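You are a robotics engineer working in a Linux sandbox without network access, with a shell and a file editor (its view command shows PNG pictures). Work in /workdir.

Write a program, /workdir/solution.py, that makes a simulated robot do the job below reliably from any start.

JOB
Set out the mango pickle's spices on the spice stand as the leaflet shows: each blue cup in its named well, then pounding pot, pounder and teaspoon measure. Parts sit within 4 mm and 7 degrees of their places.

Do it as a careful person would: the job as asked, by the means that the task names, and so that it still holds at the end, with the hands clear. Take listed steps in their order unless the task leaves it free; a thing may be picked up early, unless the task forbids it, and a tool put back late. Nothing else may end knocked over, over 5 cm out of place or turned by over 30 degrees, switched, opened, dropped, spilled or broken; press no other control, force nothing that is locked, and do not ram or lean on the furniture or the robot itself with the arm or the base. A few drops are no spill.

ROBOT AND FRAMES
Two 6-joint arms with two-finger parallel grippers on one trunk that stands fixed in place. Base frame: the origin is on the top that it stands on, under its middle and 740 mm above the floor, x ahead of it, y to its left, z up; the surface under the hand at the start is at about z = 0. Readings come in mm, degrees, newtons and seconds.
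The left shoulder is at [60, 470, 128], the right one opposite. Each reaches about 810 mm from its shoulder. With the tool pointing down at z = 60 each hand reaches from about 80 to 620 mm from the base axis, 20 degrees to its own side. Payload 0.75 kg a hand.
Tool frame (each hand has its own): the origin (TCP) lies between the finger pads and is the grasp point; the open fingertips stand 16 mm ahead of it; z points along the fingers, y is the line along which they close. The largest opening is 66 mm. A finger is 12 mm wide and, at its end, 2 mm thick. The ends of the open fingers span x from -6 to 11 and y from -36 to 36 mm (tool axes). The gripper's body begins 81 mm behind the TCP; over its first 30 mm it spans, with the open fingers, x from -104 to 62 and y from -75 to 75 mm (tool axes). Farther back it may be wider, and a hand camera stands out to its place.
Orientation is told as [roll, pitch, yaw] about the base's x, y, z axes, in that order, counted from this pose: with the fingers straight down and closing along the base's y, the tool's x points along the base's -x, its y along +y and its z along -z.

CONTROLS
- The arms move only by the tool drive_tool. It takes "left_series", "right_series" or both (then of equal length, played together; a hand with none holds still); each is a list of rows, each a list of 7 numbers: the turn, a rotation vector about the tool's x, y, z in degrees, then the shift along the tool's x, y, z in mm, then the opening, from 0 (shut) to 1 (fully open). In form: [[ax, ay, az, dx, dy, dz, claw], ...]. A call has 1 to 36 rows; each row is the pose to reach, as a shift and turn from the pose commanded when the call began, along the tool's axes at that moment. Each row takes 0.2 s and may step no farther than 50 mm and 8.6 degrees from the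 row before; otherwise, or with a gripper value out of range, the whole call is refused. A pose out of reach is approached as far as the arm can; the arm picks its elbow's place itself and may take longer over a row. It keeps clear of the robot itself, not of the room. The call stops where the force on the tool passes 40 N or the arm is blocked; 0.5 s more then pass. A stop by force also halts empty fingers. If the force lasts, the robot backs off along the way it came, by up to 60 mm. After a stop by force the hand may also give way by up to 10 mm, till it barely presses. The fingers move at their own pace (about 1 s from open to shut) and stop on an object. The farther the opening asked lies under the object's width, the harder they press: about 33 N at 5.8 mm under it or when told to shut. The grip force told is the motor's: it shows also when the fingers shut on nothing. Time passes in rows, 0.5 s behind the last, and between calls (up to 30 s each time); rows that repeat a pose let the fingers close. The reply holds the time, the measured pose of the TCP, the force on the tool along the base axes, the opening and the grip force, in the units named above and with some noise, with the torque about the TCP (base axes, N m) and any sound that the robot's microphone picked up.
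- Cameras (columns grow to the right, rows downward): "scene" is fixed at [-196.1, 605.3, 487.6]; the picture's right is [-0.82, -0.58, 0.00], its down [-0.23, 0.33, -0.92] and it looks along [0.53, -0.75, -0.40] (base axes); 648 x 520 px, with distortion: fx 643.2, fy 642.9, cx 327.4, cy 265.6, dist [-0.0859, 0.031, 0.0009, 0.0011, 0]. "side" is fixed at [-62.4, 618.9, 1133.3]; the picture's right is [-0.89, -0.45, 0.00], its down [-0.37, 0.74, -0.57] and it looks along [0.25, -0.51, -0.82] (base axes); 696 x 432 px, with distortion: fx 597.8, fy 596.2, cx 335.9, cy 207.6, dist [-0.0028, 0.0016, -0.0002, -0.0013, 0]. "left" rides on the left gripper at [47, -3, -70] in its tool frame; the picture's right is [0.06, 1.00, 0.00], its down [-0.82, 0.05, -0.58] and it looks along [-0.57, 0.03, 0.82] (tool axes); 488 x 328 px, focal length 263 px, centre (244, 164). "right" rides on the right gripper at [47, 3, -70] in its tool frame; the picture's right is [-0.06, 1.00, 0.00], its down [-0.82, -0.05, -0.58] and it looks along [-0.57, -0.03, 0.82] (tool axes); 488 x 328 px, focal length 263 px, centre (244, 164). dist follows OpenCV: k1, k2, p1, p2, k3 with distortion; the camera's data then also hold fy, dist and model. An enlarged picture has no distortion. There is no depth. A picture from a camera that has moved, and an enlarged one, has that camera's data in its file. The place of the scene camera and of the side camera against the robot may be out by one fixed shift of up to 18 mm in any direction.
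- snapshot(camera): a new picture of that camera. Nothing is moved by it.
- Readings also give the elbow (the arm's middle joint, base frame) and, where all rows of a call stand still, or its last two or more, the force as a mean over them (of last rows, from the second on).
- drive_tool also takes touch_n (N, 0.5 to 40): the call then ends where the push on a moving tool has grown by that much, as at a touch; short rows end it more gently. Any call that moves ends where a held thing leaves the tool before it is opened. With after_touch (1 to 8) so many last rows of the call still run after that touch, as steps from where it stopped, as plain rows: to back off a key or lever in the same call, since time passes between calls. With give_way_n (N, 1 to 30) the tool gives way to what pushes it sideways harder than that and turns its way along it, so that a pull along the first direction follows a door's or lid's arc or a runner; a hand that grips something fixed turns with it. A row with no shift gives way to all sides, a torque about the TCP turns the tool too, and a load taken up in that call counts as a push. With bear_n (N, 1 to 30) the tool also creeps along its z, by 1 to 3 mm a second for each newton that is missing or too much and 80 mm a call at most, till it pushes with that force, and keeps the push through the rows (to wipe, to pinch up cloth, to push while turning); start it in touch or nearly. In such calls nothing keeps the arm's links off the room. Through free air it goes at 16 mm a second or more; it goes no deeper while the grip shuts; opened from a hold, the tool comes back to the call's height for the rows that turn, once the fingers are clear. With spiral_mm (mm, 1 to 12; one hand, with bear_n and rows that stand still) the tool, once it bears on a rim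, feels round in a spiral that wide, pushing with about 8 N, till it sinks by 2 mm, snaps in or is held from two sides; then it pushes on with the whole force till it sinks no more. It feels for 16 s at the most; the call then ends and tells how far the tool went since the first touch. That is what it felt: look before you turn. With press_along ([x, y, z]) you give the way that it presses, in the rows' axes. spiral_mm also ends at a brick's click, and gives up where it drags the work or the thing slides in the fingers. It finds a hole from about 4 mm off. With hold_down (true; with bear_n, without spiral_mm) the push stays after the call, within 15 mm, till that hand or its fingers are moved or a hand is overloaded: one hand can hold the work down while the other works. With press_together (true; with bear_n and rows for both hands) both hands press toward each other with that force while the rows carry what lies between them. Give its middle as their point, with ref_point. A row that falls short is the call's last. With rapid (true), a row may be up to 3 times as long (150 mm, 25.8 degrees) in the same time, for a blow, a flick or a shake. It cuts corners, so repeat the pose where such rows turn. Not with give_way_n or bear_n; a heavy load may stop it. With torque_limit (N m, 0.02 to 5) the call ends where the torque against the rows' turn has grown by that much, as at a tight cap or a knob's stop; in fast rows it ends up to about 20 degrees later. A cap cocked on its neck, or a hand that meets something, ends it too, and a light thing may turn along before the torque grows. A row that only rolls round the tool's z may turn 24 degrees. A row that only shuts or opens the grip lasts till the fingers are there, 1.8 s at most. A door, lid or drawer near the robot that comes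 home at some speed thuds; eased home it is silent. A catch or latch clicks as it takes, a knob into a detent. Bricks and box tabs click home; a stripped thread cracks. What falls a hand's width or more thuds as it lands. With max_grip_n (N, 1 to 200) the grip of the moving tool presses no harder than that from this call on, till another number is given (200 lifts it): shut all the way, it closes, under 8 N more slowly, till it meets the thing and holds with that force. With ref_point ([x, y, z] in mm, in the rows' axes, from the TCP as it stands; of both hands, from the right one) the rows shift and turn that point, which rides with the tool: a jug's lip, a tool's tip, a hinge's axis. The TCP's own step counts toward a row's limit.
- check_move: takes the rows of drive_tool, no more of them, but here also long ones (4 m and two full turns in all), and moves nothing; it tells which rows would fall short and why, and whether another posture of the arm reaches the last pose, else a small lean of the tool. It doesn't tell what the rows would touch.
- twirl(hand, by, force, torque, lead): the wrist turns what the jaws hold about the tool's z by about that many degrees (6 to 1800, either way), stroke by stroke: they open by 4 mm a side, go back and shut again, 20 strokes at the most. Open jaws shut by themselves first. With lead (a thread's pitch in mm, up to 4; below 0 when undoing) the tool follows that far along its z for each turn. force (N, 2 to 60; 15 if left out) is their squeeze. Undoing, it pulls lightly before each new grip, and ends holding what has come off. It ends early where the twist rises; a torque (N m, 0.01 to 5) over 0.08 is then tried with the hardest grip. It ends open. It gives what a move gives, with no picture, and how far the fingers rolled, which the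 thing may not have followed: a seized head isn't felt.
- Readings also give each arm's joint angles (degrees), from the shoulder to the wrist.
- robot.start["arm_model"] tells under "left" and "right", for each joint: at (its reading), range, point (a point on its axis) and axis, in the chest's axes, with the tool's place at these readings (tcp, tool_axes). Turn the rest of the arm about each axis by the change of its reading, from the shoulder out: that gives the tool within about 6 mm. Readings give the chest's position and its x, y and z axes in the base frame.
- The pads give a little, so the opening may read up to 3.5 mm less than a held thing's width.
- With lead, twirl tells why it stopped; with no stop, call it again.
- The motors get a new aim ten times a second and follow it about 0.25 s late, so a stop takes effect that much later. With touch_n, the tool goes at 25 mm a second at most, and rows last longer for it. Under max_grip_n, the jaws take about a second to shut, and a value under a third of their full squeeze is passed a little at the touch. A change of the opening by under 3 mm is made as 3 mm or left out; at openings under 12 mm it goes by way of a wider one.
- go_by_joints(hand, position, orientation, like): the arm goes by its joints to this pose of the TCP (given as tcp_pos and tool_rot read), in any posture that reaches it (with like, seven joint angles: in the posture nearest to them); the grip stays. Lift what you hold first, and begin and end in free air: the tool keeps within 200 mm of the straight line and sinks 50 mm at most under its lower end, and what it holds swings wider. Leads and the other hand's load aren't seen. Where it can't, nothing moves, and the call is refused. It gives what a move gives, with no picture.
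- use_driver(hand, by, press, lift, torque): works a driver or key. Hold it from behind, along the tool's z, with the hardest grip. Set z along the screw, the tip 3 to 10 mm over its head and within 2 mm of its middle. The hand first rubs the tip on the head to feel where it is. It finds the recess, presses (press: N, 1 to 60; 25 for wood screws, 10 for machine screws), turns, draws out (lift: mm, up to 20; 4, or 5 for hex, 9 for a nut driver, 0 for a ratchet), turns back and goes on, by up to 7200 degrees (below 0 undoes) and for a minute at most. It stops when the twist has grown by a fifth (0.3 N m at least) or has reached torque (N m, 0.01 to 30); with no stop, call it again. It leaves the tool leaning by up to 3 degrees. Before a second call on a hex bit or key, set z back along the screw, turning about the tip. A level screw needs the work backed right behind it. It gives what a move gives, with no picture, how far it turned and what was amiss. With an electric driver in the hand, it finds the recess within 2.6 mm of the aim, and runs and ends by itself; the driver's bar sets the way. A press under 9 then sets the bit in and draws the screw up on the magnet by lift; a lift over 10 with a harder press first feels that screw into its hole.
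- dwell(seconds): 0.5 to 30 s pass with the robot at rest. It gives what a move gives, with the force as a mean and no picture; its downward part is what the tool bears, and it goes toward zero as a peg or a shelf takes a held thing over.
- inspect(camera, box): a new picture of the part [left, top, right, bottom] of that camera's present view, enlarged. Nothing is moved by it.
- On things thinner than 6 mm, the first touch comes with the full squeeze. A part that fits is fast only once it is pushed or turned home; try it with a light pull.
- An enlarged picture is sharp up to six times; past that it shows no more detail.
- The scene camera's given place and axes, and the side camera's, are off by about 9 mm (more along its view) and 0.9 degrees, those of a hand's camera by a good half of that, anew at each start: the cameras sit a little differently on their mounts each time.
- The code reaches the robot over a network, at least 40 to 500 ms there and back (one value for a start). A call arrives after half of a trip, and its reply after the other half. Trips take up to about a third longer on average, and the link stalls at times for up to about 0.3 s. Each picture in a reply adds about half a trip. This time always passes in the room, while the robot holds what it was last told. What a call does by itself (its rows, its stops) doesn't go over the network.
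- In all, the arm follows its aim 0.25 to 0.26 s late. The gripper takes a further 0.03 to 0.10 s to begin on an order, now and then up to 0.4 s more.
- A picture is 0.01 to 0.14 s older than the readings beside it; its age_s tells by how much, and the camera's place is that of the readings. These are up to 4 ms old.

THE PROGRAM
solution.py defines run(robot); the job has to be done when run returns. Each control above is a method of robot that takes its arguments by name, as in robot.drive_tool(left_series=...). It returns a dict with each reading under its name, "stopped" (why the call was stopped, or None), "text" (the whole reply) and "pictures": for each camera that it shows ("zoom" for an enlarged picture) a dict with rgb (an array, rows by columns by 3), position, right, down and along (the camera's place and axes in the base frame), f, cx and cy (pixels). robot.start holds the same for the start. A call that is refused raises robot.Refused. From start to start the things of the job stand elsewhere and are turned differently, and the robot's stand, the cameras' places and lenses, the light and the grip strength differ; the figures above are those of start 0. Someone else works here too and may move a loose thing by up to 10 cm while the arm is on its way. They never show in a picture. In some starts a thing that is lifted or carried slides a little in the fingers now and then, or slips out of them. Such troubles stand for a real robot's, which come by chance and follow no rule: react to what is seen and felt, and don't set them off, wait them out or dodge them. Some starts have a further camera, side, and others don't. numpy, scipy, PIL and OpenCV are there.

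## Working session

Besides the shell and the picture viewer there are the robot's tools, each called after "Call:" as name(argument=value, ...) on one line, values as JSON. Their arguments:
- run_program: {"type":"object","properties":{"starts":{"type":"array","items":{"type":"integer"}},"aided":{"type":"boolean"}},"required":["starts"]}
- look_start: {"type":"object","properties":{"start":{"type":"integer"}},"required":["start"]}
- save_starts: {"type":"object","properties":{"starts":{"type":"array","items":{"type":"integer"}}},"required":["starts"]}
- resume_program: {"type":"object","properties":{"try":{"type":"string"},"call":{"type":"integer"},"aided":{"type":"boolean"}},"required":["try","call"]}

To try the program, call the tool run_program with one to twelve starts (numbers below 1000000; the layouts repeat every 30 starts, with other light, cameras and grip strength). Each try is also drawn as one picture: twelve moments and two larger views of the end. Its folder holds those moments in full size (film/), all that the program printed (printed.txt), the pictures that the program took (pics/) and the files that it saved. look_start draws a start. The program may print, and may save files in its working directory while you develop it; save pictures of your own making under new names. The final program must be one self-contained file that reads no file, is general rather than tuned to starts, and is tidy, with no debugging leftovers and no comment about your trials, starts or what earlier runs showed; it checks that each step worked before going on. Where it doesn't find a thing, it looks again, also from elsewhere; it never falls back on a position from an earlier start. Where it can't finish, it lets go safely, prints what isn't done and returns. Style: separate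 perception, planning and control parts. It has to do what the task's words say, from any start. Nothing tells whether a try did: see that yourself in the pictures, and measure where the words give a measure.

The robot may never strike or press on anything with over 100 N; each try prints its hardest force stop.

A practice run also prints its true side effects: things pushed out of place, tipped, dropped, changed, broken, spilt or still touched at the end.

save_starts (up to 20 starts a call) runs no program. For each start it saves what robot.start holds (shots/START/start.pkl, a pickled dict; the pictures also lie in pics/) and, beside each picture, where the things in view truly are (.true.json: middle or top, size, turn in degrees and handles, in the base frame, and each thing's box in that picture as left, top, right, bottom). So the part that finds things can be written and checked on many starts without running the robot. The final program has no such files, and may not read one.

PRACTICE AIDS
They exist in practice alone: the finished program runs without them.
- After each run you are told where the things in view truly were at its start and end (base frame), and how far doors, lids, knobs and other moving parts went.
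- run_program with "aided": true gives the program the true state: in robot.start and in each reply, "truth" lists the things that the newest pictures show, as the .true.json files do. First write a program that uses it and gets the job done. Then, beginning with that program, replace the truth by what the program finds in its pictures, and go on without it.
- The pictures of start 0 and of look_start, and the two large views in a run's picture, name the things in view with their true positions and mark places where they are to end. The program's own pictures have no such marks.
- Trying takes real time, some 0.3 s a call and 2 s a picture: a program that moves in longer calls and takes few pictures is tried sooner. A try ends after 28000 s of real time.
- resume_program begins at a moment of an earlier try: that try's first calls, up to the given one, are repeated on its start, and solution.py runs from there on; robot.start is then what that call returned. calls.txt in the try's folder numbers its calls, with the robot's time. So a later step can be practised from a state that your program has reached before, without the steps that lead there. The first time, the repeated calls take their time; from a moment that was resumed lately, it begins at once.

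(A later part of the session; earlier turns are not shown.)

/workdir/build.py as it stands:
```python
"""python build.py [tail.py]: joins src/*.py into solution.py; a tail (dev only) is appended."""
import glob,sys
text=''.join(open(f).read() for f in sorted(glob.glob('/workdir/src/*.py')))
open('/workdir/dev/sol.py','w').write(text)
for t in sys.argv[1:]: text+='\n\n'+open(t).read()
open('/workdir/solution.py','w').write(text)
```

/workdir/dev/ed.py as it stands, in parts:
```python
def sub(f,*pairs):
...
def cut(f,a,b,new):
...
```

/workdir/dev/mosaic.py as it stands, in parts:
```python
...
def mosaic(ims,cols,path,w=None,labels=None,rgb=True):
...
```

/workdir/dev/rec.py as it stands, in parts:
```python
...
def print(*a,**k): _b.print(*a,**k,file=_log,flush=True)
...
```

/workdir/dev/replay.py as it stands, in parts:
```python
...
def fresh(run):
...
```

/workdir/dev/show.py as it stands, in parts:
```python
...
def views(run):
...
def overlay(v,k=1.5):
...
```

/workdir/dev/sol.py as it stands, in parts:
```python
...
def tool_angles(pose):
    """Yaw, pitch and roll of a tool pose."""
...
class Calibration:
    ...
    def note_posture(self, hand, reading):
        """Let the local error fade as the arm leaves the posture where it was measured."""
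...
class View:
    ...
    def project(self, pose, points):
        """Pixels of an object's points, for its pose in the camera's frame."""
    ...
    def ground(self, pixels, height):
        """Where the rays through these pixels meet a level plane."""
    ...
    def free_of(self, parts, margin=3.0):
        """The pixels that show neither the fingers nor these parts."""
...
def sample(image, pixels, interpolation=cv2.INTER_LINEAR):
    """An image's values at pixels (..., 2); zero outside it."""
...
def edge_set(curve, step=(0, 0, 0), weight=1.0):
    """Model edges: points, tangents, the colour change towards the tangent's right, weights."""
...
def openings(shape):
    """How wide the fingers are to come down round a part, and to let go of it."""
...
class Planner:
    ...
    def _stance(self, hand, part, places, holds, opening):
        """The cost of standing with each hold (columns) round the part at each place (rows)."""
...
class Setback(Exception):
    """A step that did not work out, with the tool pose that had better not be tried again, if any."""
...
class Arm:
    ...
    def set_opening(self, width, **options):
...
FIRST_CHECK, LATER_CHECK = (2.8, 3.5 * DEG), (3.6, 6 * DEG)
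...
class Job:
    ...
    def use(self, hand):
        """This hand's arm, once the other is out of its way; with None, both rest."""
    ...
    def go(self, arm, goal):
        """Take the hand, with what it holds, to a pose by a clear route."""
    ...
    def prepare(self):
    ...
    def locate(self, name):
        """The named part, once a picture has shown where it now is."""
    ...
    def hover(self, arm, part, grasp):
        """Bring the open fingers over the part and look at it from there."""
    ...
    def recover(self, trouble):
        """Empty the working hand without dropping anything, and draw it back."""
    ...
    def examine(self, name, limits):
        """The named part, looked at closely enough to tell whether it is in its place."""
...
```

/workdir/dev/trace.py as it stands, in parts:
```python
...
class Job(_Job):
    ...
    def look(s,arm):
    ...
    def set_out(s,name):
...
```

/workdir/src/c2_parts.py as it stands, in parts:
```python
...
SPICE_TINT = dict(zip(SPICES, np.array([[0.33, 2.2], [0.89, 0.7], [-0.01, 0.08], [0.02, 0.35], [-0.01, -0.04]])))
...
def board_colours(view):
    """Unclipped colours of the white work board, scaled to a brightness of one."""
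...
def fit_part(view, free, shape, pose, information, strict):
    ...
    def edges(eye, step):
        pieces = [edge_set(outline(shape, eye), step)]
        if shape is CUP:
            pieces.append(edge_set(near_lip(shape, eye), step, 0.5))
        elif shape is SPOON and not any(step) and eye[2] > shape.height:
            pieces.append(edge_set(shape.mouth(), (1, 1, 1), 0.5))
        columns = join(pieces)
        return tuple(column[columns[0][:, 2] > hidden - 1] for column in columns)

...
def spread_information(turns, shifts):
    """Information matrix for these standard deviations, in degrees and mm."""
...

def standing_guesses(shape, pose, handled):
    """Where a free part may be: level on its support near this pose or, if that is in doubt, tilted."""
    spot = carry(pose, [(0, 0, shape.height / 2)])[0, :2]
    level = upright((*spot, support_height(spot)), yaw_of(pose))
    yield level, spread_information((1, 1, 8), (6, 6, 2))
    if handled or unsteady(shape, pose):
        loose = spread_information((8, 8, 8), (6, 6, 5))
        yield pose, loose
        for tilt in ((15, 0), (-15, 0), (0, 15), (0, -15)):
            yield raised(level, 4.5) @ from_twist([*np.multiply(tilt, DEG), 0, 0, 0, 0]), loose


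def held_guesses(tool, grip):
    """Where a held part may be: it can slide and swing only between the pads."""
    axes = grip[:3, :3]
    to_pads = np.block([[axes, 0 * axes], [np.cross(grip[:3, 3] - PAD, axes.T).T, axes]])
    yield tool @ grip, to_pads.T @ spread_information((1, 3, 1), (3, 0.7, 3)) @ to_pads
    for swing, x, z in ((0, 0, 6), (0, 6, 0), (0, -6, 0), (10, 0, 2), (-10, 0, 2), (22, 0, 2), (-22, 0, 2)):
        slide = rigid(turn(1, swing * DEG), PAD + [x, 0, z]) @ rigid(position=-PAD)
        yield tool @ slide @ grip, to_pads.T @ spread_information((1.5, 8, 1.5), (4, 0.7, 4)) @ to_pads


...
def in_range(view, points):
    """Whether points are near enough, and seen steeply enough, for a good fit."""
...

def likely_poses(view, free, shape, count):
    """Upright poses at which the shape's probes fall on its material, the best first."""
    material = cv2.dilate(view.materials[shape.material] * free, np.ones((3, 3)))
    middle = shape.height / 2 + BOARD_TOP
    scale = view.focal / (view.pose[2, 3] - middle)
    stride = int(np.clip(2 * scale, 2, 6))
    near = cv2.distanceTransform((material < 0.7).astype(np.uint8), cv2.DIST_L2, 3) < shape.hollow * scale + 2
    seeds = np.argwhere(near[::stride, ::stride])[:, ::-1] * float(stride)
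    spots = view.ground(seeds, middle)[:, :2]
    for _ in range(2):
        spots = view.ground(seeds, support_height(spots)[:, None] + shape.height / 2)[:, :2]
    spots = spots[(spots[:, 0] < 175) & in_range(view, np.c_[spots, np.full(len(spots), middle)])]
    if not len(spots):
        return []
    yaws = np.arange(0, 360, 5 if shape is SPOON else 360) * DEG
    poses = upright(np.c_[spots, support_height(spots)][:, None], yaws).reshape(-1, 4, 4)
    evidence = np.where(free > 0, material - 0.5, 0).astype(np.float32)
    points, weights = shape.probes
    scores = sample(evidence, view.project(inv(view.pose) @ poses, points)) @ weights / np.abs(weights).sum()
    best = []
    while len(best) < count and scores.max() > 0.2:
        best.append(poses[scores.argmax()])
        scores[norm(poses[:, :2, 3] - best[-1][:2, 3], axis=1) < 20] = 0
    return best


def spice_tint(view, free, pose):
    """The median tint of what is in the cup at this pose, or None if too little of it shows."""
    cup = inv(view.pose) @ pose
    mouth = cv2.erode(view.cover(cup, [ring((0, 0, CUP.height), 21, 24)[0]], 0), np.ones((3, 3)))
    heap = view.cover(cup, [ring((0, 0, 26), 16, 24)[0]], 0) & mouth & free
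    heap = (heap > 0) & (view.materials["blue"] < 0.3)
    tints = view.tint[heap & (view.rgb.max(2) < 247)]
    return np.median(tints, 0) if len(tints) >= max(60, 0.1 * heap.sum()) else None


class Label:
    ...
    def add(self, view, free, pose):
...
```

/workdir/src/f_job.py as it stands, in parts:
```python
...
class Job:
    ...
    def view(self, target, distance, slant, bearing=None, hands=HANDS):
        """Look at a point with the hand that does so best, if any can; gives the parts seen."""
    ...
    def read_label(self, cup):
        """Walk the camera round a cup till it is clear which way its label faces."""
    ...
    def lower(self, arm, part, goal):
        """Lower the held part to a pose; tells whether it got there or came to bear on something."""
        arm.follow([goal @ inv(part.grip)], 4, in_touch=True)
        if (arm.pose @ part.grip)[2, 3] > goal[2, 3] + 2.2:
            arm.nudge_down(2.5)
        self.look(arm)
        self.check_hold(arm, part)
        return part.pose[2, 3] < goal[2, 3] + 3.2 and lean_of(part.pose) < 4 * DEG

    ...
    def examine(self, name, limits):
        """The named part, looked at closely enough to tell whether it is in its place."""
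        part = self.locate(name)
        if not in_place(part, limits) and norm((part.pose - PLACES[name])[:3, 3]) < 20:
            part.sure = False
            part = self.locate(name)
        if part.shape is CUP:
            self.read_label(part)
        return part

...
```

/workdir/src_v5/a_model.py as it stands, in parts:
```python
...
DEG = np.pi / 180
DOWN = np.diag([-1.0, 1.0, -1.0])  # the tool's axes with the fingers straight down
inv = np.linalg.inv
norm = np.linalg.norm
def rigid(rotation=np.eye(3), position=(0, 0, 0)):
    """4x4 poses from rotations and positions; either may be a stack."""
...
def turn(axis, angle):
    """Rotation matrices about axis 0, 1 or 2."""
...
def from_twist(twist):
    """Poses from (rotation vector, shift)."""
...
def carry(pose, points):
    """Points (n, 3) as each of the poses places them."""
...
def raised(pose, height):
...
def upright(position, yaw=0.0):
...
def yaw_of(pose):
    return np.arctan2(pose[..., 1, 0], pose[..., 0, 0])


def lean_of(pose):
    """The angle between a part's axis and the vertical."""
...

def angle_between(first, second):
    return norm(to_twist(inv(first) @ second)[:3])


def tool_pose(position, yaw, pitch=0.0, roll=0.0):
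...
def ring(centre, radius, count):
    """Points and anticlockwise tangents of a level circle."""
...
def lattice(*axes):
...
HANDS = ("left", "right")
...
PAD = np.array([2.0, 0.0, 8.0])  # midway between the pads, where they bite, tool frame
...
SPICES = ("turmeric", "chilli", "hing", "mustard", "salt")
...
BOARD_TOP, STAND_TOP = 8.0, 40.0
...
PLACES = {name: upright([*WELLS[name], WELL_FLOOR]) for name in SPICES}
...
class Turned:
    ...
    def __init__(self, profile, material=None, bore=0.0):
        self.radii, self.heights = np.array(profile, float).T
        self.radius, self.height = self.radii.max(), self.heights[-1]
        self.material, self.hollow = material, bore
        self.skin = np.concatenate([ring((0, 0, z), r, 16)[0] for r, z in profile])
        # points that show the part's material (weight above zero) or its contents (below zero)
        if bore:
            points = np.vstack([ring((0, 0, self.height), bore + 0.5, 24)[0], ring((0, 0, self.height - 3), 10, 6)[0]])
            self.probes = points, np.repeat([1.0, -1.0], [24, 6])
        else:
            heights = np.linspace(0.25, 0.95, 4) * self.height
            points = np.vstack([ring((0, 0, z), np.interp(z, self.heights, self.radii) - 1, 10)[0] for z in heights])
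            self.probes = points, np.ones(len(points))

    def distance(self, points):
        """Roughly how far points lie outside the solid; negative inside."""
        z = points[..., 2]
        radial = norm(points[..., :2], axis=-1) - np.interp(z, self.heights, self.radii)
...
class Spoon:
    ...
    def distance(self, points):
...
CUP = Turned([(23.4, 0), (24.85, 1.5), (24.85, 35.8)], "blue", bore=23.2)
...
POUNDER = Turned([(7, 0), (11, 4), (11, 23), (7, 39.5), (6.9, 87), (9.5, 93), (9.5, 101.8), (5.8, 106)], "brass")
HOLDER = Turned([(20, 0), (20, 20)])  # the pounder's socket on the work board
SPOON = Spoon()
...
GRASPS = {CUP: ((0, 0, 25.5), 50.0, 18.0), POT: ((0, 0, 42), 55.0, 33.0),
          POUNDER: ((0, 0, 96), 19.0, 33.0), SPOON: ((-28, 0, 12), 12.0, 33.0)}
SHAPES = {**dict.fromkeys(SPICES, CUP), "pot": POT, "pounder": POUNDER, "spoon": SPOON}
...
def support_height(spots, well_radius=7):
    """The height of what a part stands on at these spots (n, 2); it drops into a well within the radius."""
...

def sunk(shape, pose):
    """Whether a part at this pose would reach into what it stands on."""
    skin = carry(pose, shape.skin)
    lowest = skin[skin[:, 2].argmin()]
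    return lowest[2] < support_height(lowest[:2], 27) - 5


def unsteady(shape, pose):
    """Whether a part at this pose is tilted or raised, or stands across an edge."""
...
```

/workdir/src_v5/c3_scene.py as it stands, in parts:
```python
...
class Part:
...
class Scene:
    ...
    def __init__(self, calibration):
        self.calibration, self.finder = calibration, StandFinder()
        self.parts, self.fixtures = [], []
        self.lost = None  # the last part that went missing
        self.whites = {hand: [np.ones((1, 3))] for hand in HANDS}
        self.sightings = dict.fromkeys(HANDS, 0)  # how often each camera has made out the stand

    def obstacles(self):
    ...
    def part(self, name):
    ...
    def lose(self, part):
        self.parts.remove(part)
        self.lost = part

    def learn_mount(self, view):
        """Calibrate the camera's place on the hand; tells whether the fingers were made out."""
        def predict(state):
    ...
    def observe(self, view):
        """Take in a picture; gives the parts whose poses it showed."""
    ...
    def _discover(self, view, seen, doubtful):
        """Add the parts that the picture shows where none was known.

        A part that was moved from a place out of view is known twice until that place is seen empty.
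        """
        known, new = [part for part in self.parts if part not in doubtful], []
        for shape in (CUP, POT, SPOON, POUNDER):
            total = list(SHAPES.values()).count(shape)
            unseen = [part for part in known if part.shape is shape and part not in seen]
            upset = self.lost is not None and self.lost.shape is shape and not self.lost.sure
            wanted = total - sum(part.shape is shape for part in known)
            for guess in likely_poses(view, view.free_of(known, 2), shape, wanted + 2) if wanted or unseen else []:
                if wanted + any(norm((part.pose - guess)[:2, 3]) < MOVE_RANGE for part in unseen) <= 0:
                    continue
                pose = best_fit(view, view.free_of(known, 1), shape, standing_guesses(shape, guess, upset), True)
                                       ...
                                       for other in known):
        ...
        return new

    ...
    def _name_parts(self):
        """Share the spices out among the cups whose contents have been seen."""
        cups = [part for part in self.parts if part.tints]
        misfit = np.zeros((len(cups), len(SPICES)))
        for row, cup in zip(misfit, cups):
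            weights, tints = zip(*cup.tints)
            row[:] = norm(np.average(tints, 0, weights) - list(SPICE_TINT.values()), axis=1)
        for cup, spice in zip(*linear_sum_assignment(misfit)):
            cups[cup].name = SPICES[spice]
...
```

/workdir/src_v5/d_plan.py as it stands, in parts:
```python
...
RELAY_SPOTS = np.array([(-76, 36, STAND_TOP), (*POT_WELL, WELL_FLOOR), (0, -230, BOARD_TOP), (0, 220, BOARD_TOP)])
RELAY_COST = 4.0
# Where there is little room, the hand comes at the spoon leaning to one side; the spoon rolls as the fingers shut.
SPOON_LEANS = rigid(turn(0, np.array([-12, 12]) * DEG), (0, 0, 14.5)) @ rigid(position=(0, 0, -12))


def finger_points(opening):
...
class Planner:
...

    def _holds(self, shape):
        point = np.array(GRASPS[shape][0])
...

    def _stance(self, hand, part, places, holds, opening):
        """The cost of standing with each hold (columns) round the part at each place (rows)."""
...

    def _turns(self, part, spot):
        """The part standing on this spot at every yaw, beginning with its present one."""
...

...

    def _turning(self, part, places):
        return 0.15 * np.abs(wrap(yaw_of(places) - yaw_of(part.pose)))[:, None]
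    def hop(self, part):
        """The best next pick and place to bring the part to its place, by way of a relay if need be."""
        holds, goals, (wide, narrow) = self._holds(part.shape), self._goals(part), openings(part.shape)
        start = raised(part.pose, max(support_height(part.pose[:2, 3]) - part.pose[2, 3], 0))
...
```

```bash
cd /workdir && python - <<'E'
import sys; sys.path.insert(0,'dev')
from ed import *
sub('src/a_model.py',
'''    return np.arctan2(pose[..., 1, 0], pose[..., 0, 0])
''','''    return np.arctan2(-pose[..., 0, 1], pose[..., 1, 1])
''',
'''def angle_between(''','''def toppled(pose):
    return lean_of(pose) > 60 * DEG


def angle_between(''',
'''        # points that show the part's material (weight above zero) or its contents (below zero)
        if bore:
            points = np.vstack([ring((0, 0, self.height), bore + 0.5, 24)[0], ring((0, 0, self.height - 3), 10, 6)[0]])
            self.probes = points, np.repeat([1.0, -1.0], [24, 6])
        else:
            heights = np.linspace(0.25, 0.95, 4) * self.height
            points = np.vstack([ring((0, 0, z), np.interp(z, self.heights, self.radii) - 1, 10)[0] for z in heights])
            self.probes = points, np.ones(len(points))
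''','''        # points that show the part's material (weight above zero) or its contents (below zero)
        self.side_probes = self._wall(np.linspace(0.05, 0.95, 5))
        self.probes = self._wall(np.linspace(0.25, 0.95, 4))
        if bore:
            points = np.vstack([ring((0, 0, self.height), bore + 0.5, 24)[0], ring((0, 0, self.height - 3), 10, 6)[0]])
            self.probes = points, np.repeat([1.0, -1.0], [24, 6])

    def _wall(self, levels):
        heights = levels * self.height
        points = np.vstack([ring((0, 0, z), np.interp(z, self.heights, self.radii) - 1, 10)[0] for z in heights])
        return points, np.ones(len(points))
''',
'''def sunk(shape, pose):''','''def tipped(shape, lean):
    """A part's pose when it leans towards x, with its middle over the origin and its lowest point level with it."""
    pose = rigid(turn(1, lean)) @ rigid(position=(0, 0, -shape.height / 2))
    return raised(pose, -carry(pose, shape.skin)[:, 2].min())


def reversed_ends(shape, pose):
    """The pose of a lying part with its foot where its top was."""
    return pose @ rigid(turn(0, np.pi), (0, 0, shape.height))


def sunk(shape, pose):''',
'''DOWN = np.diag''','''LYING = 90 * DEG  # the lean of a part on its side
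DOWN = np.diag''')

sub('src/c2_parts.py',
'''        if shape is CUP:
            pieces.append(edge_set(near_lip''','''        if shape is CUP and eye[2] > shape.height:
            pieces.append(edge_set(near_lip''')
cut('src/c2_parts.py','def standing_guesses','def held_guesses','''def resting_guesses(shape, pose, handled):
    """Where a free part may be: level on its support near this pose or, if that is in doubt, tilted."""
    spot, tip = carry(pose, [(0, 0, shape.height / 2)])[0, :2], tipped(shape, LYING * toppled(pose))
    level, axes = upright((*spot, support_height(spot)), yaw_of(pose)) @ tip, np.kron(np.eye(2), tip[:3, :3])
    firm = axes.T @ spread_information((1, 1, 8), (6, 6, 2)) @ axes
    yield level, firm
    if toppled(pose):
        yield reversed_ends(shape, level), firm
    if handled or unsteady(shape, pose):
        loose = spread_information((8, 8, 8), (6, 6, 5))
        yield pose, loose
        for tilt in ((15, 0), (-15, 0), (0, 15), (0, -15)):
            yield raised(level, 4.5) @ from_twist([*np.multiply(tilt, DEG), 0, 0, 0, 0]), loose


''')
cut('src/c2_parts.py','def likely_poses','def spice_tint','''def likely_poses(view, free, shape, count, lean):
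    """Poses with this lean at which the shape's probes fall on its material, the best first."""
    material = cv2.dilate(view.materials[shape.material] * free, np.ones((3, 3)))
    middle = shape.radius if lean else shape.height / 2
    scale = view.focal / (view.pose[2, 3] - middle - BOARD_TOP)
    stride = int(np.clip(2 * scale, 2, 6))
    near = cv2.distanceTransform((material < 0.7).astype(np.uint8), cv2.DIST_L2, 3) < shape.hollow * scale + 2
    seeds = np.argwhere(near[::stride, ::stride])[:, ::-1] * float(stride)
    spots = view.ground(seeds, middle + BOARD_TOP)[:, :2]
    for _ in range(2):
        spots = view.ground(seeds, support_height(spots)[:, None] + middle)[:, :2]
    spots = spots[(spots[:, 0] < 175) & in_range(view, np.c_[spots, np.full(len(spots), middle + BOARD_TOP)])]
    if not len(spots):
        return []
    yaws = np.arange(0, 360, 5 if shape is SPOON or lean else 360) * DEG
    places = upright(np.c_[spots, support_height(spots)][:, None], yaws).reshape(-1, 4, 4)
    evidence = np.where(free > 0, material - 0.5, 0).astype(np.float32)
    tip, (points, weights) = tipped(shape, lean), shape.side_probes if lean else shape.probes
    scores = sample(evidence, view.project(inv(view.pose) @ places, carry(tip, points))) @ weights
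    best = []
    while len(best) < count and scores.max() > 0.2 * np.abs(weights).sum():
        best.append(places[scores.argmax()])
        scores[norm(places[:, :2, 3] - best[-1][:2, 3], axis=1) < 20] = 0
    return [place @ tip for place in best]


''')
sub('src/c3_scene.py','standing_guesses','resting_guesses',
'''        self.lost = None  # the last part that went missing
''','''        self.lost = None  # the last part that went missing
        self.upset = set()  # the shapes of parts that went missing after being handled
''',
'''        self.lost = part
''','''        self.lost = part
        if not part.sure:
            self.upset.add(part.shape)
''',
'''            upset = self.lost is not None and self.lost.shape is shape and not self.lost.sure
''','''            upset = shape in self.upset
''',
'''            for guess in likely_poses(view, view.free_of(known, 2), shape, wanted + 2) if wanted or unseen else []:
''','''            leans = [0] * bool(wanted or unseen) + [LYING] * (upset and wanted > 0 and shape is not SPOON)
            free = view.free_of(known, 2)
            for guess in [pose for lean in leans for pose in likely_poses(view, free, shape, wanted + 2, lean)]:
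''',
'''            if part.shape is CUP:
                self._read_cup''','''            if part.shape is CUP and not toppled(part.pose):
                self._read_cup''',
'''        """Share the spices out among the cups whose contents have been seen."""
        cups = [part for part in self.parts if part.tints]
        misfit = np.zeros((len(cups), len(SPICES)))
        for row, cup in zip(misfit, cups):
            weights, tints = zip(*cup.tints)
            row[:] = norm(np.average(tints, 0, weights) - list(SPICE_TINT.values()), axis=1)
''','''        """Share the spices out by the cups' contents; once all cups are known, the others get what is left."""
        cups = [part for part in self.parts if part.shape is CUP]
        cups = [cup for cup in cups if cup.tints or len(cups) == len(SPICES)]
        misfit = np.zeros((len(cups), len(SPICES)))
        for row, cup in zip(misfit, cups):
            if cup.tints:
                weights, tints = zip(*cup.tints)
                row[:] = norm(np.average(tints, 0, weights) - list(SPICE_TINT.values()), axis=1)
''')
sub('src/c2_parts.py','''    cup = inv(view.pose) @ pose
    mouth = cv2''','''    cup = inv(view.pose) @ pose
    if inv(cup)[2, 3] < CUP.height:
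        return None
    mouth = cv2''')

sub('src/d_plan.py',
'''RELAY_COST = 4.0
''','''RELAY_COST = 4.0
# A toppled cup or pot is set down on one of these spots with so little lean that it settles on its foot.
RIGHTING_SPOTS = np.vstack([RELAY_SPOTS[0], lattice((-80, -27, 27, 80), (-295, -245, -195, 195, 245, 295), (BOARD_TOP,))])
RIGHTING_LEAN = 20 * DEG
''')
cut('src/d_plan.py','    def _holds(','    def _stance','''    def _holds(self, part):
        point = np.array(GRASPS[part.shape][0])
        if part.shape is SPOON:  # taken the other way round, it is held by its middle, so that its bowl stays in view
            pitches = np.arange(-40, 41, 5) * DEG
            tools = np.concatenate([tool_pose(point, 0, pitches), tool_pose((5, 0, point[2]), np.pi, pitches[6:])])
        elif toppled(part.pose):
            pitches = np.r_[40:66:5, 90] * DEG
            tools = np.concatenate([tool_pose(point, 0, -pitches), tool_pose(point, np.pi, pitches)])
        else:
            tools = tool_pose(point, *lattice(self.YAWS, self.PITCHES).T)
        return tools @ rigid(position=-PAD)

''')
cut('src/d_plan.py','    def _turns(','    def _turning','''    def _turns(self, part, spot, lean=0.0):
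        """The part on this spot at every yaw, beginning with its present one."""
        return upright(spot, yaw_of(part.pose) + self.YAWS) @ tipped(part.shape, lean)

    def _clear_places(self, part, spots, lean=0.0):
        places = np.concatenate([self._turns(part, spot, lean) for spot in spots])
        for other in self.scene.obstacles():
            if other is not part:
                places = places[other.shape.distance(carry(inv(other.pose) @ places, part.shape.skin)).min(-1) > 8]
        return places

    def _goals(self, part):
        if toppled(part.pose) and part.shape is not POUNDER:
            return self._clear_places(part, RIGHTING_SPOTS, RIGHTING_LEAN)
        place = PLACES[part.name]
        return place[None] if part.shape in (CUP, SPOON) else self._turns(part, place[:3, 3])

    def _relays(self, part):
        """Clear places where the part may wait for another grasp."""
        if toppled(part.pose):
            return self._clear_places(part, RIGHTING_SPOTS[1:], LYING)
        if part.shape is POUNDER:
            return np.concatenate([self._turns(part, spot.pose[:3, 3]) for spot in self.scene.fixtures])
        spots = [*RELAY_SPOTS[2:]] if part.shape is SPOON else [*RELAY_SPOTS, PLACES[part.name][:3, 3]]
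        return self._clear_places(part, spots)

''')
sub('src/d_plan.py','self._holds(part.shape), self._goals','self._holds(part), self._goals')
sub('src/f_job.py','and lean_of(part.pose) < 4 * DEG','and lean_of(inv(goal) @ part.pose) < 4 * DEG',
'''        if part.shape is CUP:
            self.read_label(part)''','''        if part.shape is CUP and not toppled(part.pose):
            self.read_label(part)''')
E
python build.py dev/rec.py dev/trace.py; cd dev; cat > lie.py <<'E'
"""python lie.py run first last shape: replays pictures from the recorded scene, with the shape marked upset"""
from replay import *
def seeded(run,first):
    sc=fresh(run); V=views(run); d=V[first].d
    sc.calibration.state,sc.calibration.covariance=d['cal']; sc.sightings=dict.fromkeys(HANDS,9)
    for (n,p,g),s in zip(d['before'],d['sure']):
        sc.parts.append(Part(SHAPES[n or 'salt'],p,n,grip=g,sure=s,tints=[(1.,SPICE_TINT[n])] if n in SPICES else []))
    sc.fixtures.append(Part(HOLDER,upright((40,285,8))))
    for h in HANDS: sc.whites[h]=[np.concatenate([board_colours(v) for v in V[:first] if v.hand==h])]
    return sc,V
if __name__=='__main__':
    run,a,b,name=sys.argv[1],int(sys.argv[2]),int(sys.argv[3]),sys.argv[4]
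    sc,V=seeded(run,a); ims=[]
    for i in range(a,b+1):
        v=V[i]; sc.calibration.note_posture(v.hand,v.reading); t=time.time()
        if sys.argv[5:] and sc.part(name): sc.part(name).sure=False; sc.lose(sc.part(name))
        seen=sc.observe(v); p=sc.part(name)
        print(i,v.hand,len(sc.parts),'%.1fs'%(time.time()-t),p and (p in seen,p.middle,round(yaw_of(p.pose)/DEG),round(lean_of(p.pose)/DEG)))
        v.d['after']=[(q.name or 'salt',q.pose,q.grip,q in seen) for q in sc.parts]
        if p in seen: ims.append((i,overlay(v,1.25)))
    if ims: mosaic([m for _,m in ims[:9]],3,'../view/a.jpg',610,[i for i,_ in ims])
E
python lie.py 025_start432 52 90 turmeric again
```

```text
52 right 7 0.5s None
53 left 7 0.2s None
54 right 8 0.7s (False, array([-55.79, 190.34,  25.37]), -172, 0)
55 left 8 0.6s (False, array([ -58.87, -226.74,   34.43]), 140, 89)
56 left 8 0.7s (False, array([-55.85, 191.24,  26.09]), 141, 0)
57 left 8 0.5s (False, array([ -59.72, -226.26,   33.82]), -39, 90)
58 right 8 0.7s (False, array([-56.  , 190.29,  25.43]), -155, 0)
59 left 8 0.9s (False, array([ -60.26, -226.2 ,   33.14]), -40, 89)
60 right 8 0.7s (False, array([-55.87, 190.43,  25.46]), 0, 0)
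61 right 8 0.5s (False, array([ -60.73, -226.61,   31.59]), -39, 89)
62 left 7 0.1s None
63 right 7 0.2s None
64 right 7 0.4s None
65 left 7 0.4s None
66 left 7 0.7s None
67 right 7 0.8s None
68 right 8 0.6s (False, array([-56.04, 189.81,  22.43]), -154, 0)
69 left 8 0.3s (True, array([-55.5 , 188.97,  23.9 ]), 0, 0)
70 right 7 0.1s None
71 left 7 0.1s None
72 right 7 0.0s None
73 left 8 0.5s (True, array([-55.9 , 191.1 ,  25.91]), 139, 0)
74 right 7 1.4s None
75 left 7 0.6s None
76 left 7 0.5s None
77 right 7 0.1s None
78 right 7 0.3s None
79 right 8 0.5s (False, array([ -60.24, -227.02,   31.65]), -39, 90)
80 right 8 0.8s (False, array([-56.  , 190.01,  25.83]), 0, 0)
81 right 8 0.6s (False, array([ -60.22, -226.74,   33.22]), 140, 90)
82 left 7 0.3s None
83 right 7 0.4s None
84 right 7 0.2s None
85 left 7 0.2s None
86 right 8 1.1s (False, array([-56.11, 190.61,  24.93]), -140, 0)
87 right 7 0.3s None
88 left 7 0.4s None
89 right 7 0.2s None
90 right 7 0.3s None
```

```bash
cd /workdir && python - <<'E'
import sys; sys.path.insert(0,'dev')
from ed import *
sub('src/c2_parts.py','''    return np.median(tints, 0) if len(tints) >= max(60, 0.1 * heap.sum()) else None
''','''    if len(tints) >= max(60, 0.1 * heap.sum()):
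        return np.median(tints, 0)
    burnt_out = heap.sum() >= 60 and np.median(view.rgb[heap], 0).min() > 170
    return SPICE_TINT["salt"] if burnt_out else None
''')
sub('dev/lie.py',"tints=[(1.,SPICE_TINT[n])] if n in SPICES else []","tints=[(1.,SPICE_TINT[n or 'salt'])] if (n or 'salt') in SPICES else []")
E
python build.py dev/rec.py dev/trace.py; cd dev; python replay.py 025_start432 025_start414 025_start427; python lie.py 025_start432 52 90 turmeric again
```

```text
025_start432 complete at 10 of 49 [array([0.76, 1.05, 1.2 ]), array([1.07, 1.  , 0.93])]
025_start414 complete at 15 of 20 [array([1.02, 1.02, 0.96]), array([1.05, 1.  , 0.94])]
025_start427 complete at 10 of 12 [array([0.98, 1.02, 1.  ]), array([1.06, 1.  , 0.93])]
52 right 7 0.3s None
53 left 7 0.2s None
54 right 8 0.8s (True, array([ -58.87, -226.74,   34.43]), 140, 89)
55 left 7 0.2s None
56 left 8 0.6s (True, array([ -59.72, -226.26,   33.82]), -39, 90)
57 left 7 0.2s None
58 right 8 0.8s (True, array([ -60.25, -226.2 ,   33.11]), -40, 89)
59 left 7 0.3s None
60 right 8 0.7s (True, array([ -60.72, -226.64,   31.51]), -39, 89)
61 right 7 0.1s None
62 left 7 0.1s None
63 right 7 0.2s None
64 right 7 0.4s None
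65 left 7 0.4s None
66 left 7 0.8s None
67 right 7 0.8s None
68 right 8 0.6s (True, array([ -58.82, -226.89,   32.19]), -180, 33)
69 left 7 0.1s None
70 right 8 0.4s (True, array([ -61.77, -225.35,   32.69]), 53, 90)
71 left 7 0.1s None
72 right 7 0.0s None
73 left 7 0.2s None
74 right 8 1.3s (True, array([ -60.24, -227.03,   31.65]), -39, 90)
75 left 7 0.8s None
76 left 7 0.3s None
77 right 8 1.0s (True, array([ -61.62, -228.34,   30.64]), 142, 91)
78 right 7 0.3s None
79 right 7 0.2s None
80 right 8 0.8s (True, array([ -60.23, -226.74,   33.21]), 140, 90)
81 right 7 0.3s None
82 left 7 0.2s None
83 right 7 0.5s None
84 right 7 0.2s None
85 left 7 0.2s None
86 right 8 1.4s (True, array([ -58.6 , -226.7 ,   33.38]), 141, 90)
87 right 7 0.4s None
88 left 7 0.3s None
89 right 7 0.3s None
90 right 7 0.3s None
```

View /workdir/view/a.jpg

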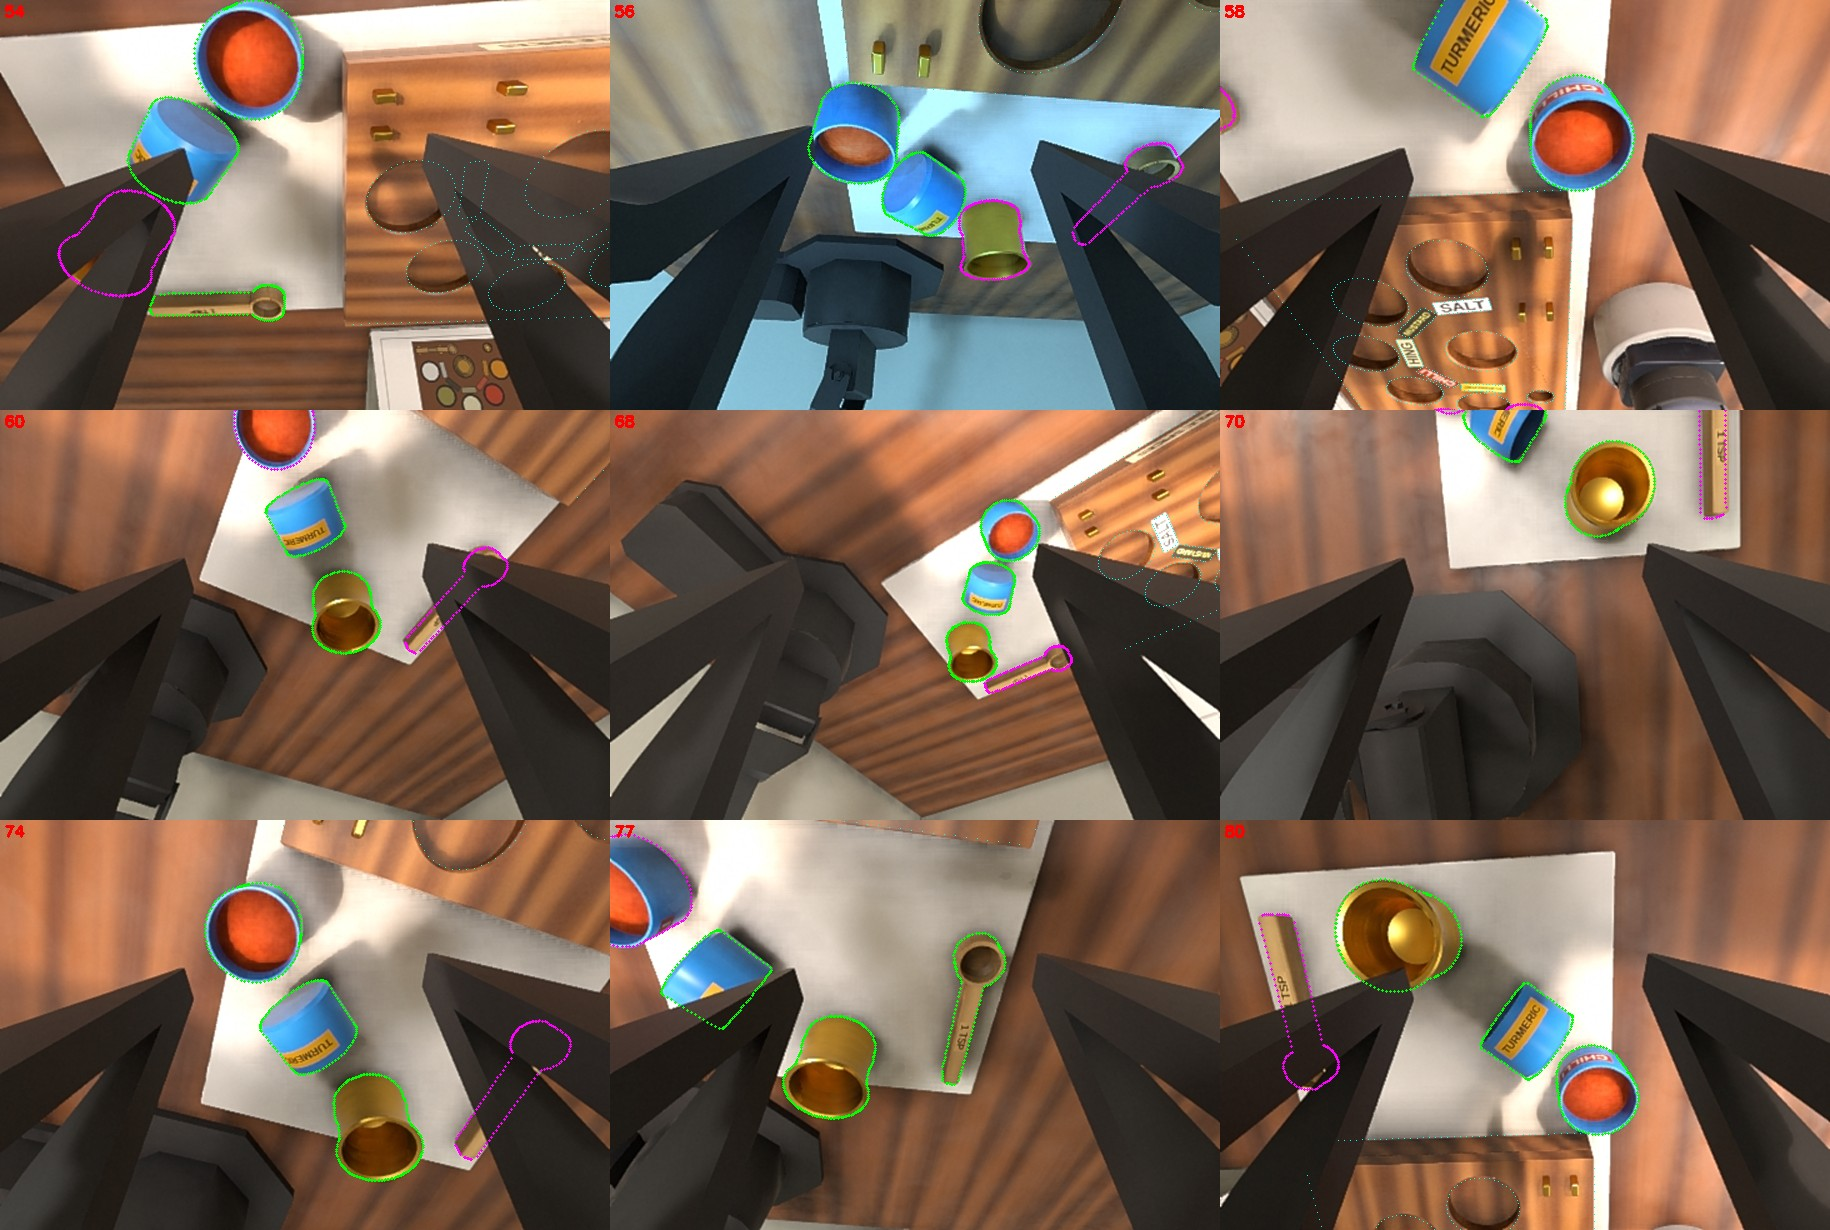

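```bash
cd /workdir && cat > dev/topple.py <<'E'
_Traced=Job
class Job(_Traced):
    NAMES=('chilli','pot','pounder'); RIGHT=False
    def topple(s,name,rng):
        part=s.examine(name,FIRST_CHECK); P=s.planner; shape=part.shape; wide=openings(shape)[0]
        holds=P._holds(part); ang=tool_angles(holds); holds=holds[np.abs(np.abs(ang[:,1])-30*DEG)<.01]; ang=tool_angles(holds); opts=[]
        for hand in HANDS:
            pick=P._stance(hand,part,part.pose[None],holds,wide)[0]
            for k in np.argsort(pick)[:5]:
                if not np.isfinite(pick[k]): continue
                lean=-np.sign(ang[k,1])*(60 if shape is POUNDER else 70)*DEG
                places=raised(P._clear_places(part,RIGHTING_SPOTS[1:],lean),12)@upright((0,0,0),-ang[k,0])
                cost=P._stance(hand,part,places,holds[k][None],wide)[:,0]+pick[k]+rng.uniform(0,3,len(places))+np.abs(places[:,0,3])/20
                opts.append((cost.min(),hand,holds[k],places[cost.argmin()]))
        cost,hand,hold,place=min(opts,key=lambda o:o[0]); print(' topple',name,cost,place[:3,3])
        arm=s.use(hand); s.hover(arm,part,hold); s.pick(arm,part,hold,hold)
        s.go(arm,place@inv(part.grip)); s.look(arm); arm.set_opening(66); s.robot.dwell(seconds=2); s.recover(Setback('toppled'))
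    def do(s):
        s.prepare(); rng=np.random.default_rng(int(abs(s.robot.start['left_tcp_pos'][0])*10))
        for name in s.NAMES:
            s.now=name; print('== topple',name)
            try:
                s.topple(name,rng)
                if s.RIGHT: s.set_out(name); continue
                part=s.locate(name); h=yaw_of(part.pose); m=part.middle
                for b,sl in((0,45),(180,45),(90,20),(0,25),(180,25)): s.view(m,150,sl*DEG,h+b*DEG)
            except Setback as t: s.recover(t)
E
python build.py dev/rec.py dev/trace.py dev/topple.py
```

```text
(no output)
```

Call:
run_program(starts=[573,528,519,576], aided=true)

```text
start 573: the program ran to its end; ended at 282 s after 131 calls; force stops 0; side effects: none; picture: runs/030_start573/film.png
truly, at the start (base frame, mm): turmeric cup middle [77.0, -272.0, 26.0], turned 176.0 degrees; chilli cup middle [185.0, -309.0, 26.0], turned -101.0 degrees; hing cup middle [253.0, 182.0, 26.0], turned -21.0 degrees; mustard cup middle [294.0, 285.0, 26.0], turned 133.0 degrees; salt cup middle [145.0, 275.0, 26.0], turned -110.0 degrees; brass pounding pot middle [200.0, -222.0, 33.0], turned -90.0 degrees; brass pounder middle [220.0, 268.0, 61.0], turned -90.0 degrees; teaspoon measure middle [276.0, -262.0, 16.0], turned -90.0 degrees; spice stand leaflet middle [459.0, -77.0, 133.0], turned -88.0 degrees
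truly, at the end (base frame, mm): turmeric cup middle [77.0, -272.0, 26.0], turned 176.0 degrees; chilli cup middle [137.0, -319.0, 33.0], turned -118.0 degrees; hing cup middle [253.0, 182.0, 26.0], turned -21.0 degrees; mustard cup middle [294.0, 285.0, 26.0], turned 133.0 degrees; salt cup middle [145.0, 275.0, 26.0], turned -110.0 degrees; brass pounding pot middle [200.0, -222.0, 33.0], turned -90.0 degrees; brass pounder middle [210.0, 238.0, 31.0], turned -46.0 degrees; teaspoon measure middle [276.0, -261.0, 16.0], turned -90.0 degrees; spice stand leaflet middle [459.0, -77.0, 133.0], turned -88.0 degrees
pictures 44 calls 131

start 528: the program ran to its end; ended at 402 s after 165 calls; force stops 0; side effects: none; picture: runs/030_start528/film.png
truly, at the start (base frame, mm): turmeric cup middle [63.0, -308.0, 26.0], turned 160.0 degrees; chilli cup middle [208.0, -299.0, 26.0], turned -49.0 degrees; hing cup middle [88.0, 264.0, 26.0], turned 31.0 degrees; mustard cup middle [192.0, 183.0, 26.0], turned -83.0 degrees; salt cup middle [108.0, 183.0, 26.0], turned -74.0 degrees; brass pounding pot middle [74.0, -210.0, 33.0], turned 67.0 degrees; brass pounder middle [220.0, 268.0, 61.0], turned -90.0 degrees; teaspoon measure middle [276.0, -262.0, 16.0], turned -90.0 degrees
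truly, at the end (base frame, mm): turmeric cup middle [63.0, -308.0, 26.0], turned 160.0 degrees; chilli cup middle [143.0, -217.0, 33.0], turned 82.0 degrees; hing cup middle [55.0, 272.0, 25.0], turned 34.0 degrees; mustard cup middle [192.0, 183.0, 26.0], turned -83.0 degrees; salt cup middle [108.0, 183.0, 26.0], turned -74.0 degrees; brass pounding pot middle [145.0, -306.0, 33.0], turned -140.0 degrees; brass pounder middle [139.0, 249.0, 19.0], turned 131.0 degrees; teaspoon measure middle [276.0, -261.0, 16.0], turned -90.0 degrees
pictures 55 calls 165

start 519: the program ran to its end; ended at 258 s after 113 calls; force stops 0; side effects: none; picture: runs/030_start519/film.png
truly, at the start (base frame, mm): turmeric cup middle [306.0, -272.0, 26.0], turned 110.0 degrees; chilli cup middle [236.0, -362.0, 26.0], turned 20.0 degrees; hing cup middle [444.0, 231.0, 26.0], turned -18.0 degrees; mustard cup middle [327.0, 136.0, 26.0], turned 156.0 degrees; salt cup middle [231.0, 142.0, 26.0], turned -128.0 degrees; brass pounding pot middle [349.0, -364.0, 33.0], turned -78.0 degrees; brass pounder middle [370.0, 218.0, 61.0], turned -90.0 degrees; teaspoon measure middle [426.0, -311.0, 16.0], turned -90.0 degrees; spice stand middle [330.0, -67.0, 29.0], turned -90.0 degrees; spice work board middle [330.0, -67.0, 14.0], turned -90.0 degrees; spice stand leaflet middle [587.0, -113.0, 133.0], turned -89.0 degrees
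truly, at the end (base frame, mm): turmeric cup middle [305.0, -271.0, 26.0], turned 110.0 degrees; chilli cup middle [248.0, -272.0, 26.0], turned 19.0 degrees; hing cup middle [444.0, 231.0, 26.0], turned -18.0 degrees; mustard cup middle [327.0, 136.0, 26.0], turned 156.0 degrees; salt cup middle [231.0, 142.0, 26.0], turned -128.0 degrees; brass pounding pot middle [348.0, -302.0, 33.0], turned 142.0 degrees; brass pounder middle [290.0, 216.0, 19.0], turned 139.0 degrees; teaspoon measure middle [426.0, -311.0, 16.0], turned -90.0 degrees; steel tray middle [210.0, 705.0, 11.0], turned -90.0 degrees; spice stand middle [330.0, -67.0, 29.0], turned -90.0 degrees; spice stand leaflet middle [587.0, -113.0, 133.0], turned -89.0 degrees; spice work board middle [330.0, -67.0, 14.0], turned -90.0 degrees
pictures 35 calls 113

start 576: the program ran to its end; ended at 273 s after 104 calls; force stops 0; side effects: none; picture: runs/030_start576/film.png
truly, at the start (base frame, mm): turmeric cup middle [219.0, -279.0, 26.0], turned -36.0 degrees; chilli cup middle [282.0, -372.0, 26.0], turned -12.0 degrees; hing cup middle [263.0, 235.0, 26.0], turned 133.0 degrees; mustard cup middle [375.0, 148.0, 26.0], turned 77.0 degrees; salt cup middle [258.0, 133.0, 26.0], turned -74.0 degrees; brass pounding pot middle [353.0, -295.0, 33.0], turned 88.0 degrees; brass pounder middle [370.0, 218.0, 61.0], turned -90.0 degrees; teaspoon measure middle [425.0, -354.0, 16.0], turned 81.0 degrees; spice stand middle [330.0, -67.0, 29.0], turned -90.0 degrees; spice work board middle [330.0, -67.0, 14.0], turned -90.0 degrees; spice stand leaflet middle [575.0, -154.0, 133.0], turned -89.0 degrees
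truly, at the end (base frame, mm): turmeric cup middle [219.0, -279.0, 26.0], turned -36.0 degrees; chilli cup middle [289.0, -343.0, 26.0], turned -11.0 degrees; hing cup middle [263.0, 235.0, 26.0], turned 133.0 degrees; mustard cup middle [375.0, 148.0, 26.0], turned 77.0 degrees; salt cup middle [253.0, 138.0, 26.0], turned -76.0 degrees; brass pounding pot middle [346.0, -248.0, 33.0], turned -33.0 degrees; brass pounder middle [274.0, 111.0, 19.0], turned 28.0 degrees; teaspoon measure middle [425.0, -354.0, 16.0], turned 81.0 degrees; steel tray middle [210.0, 705.0, 11.0], turned -90.0 degrees; spice stand leaflet middle [575.0, -154.0, 133.0], turned -89.0 degrees; spice stand middle [330.0, -67.0, 29.0], turned -90.0 degrees; spice work board middle [330.0, -67.0, 14.0], turned -90.0 degrees
pictures 32 calls 104
```

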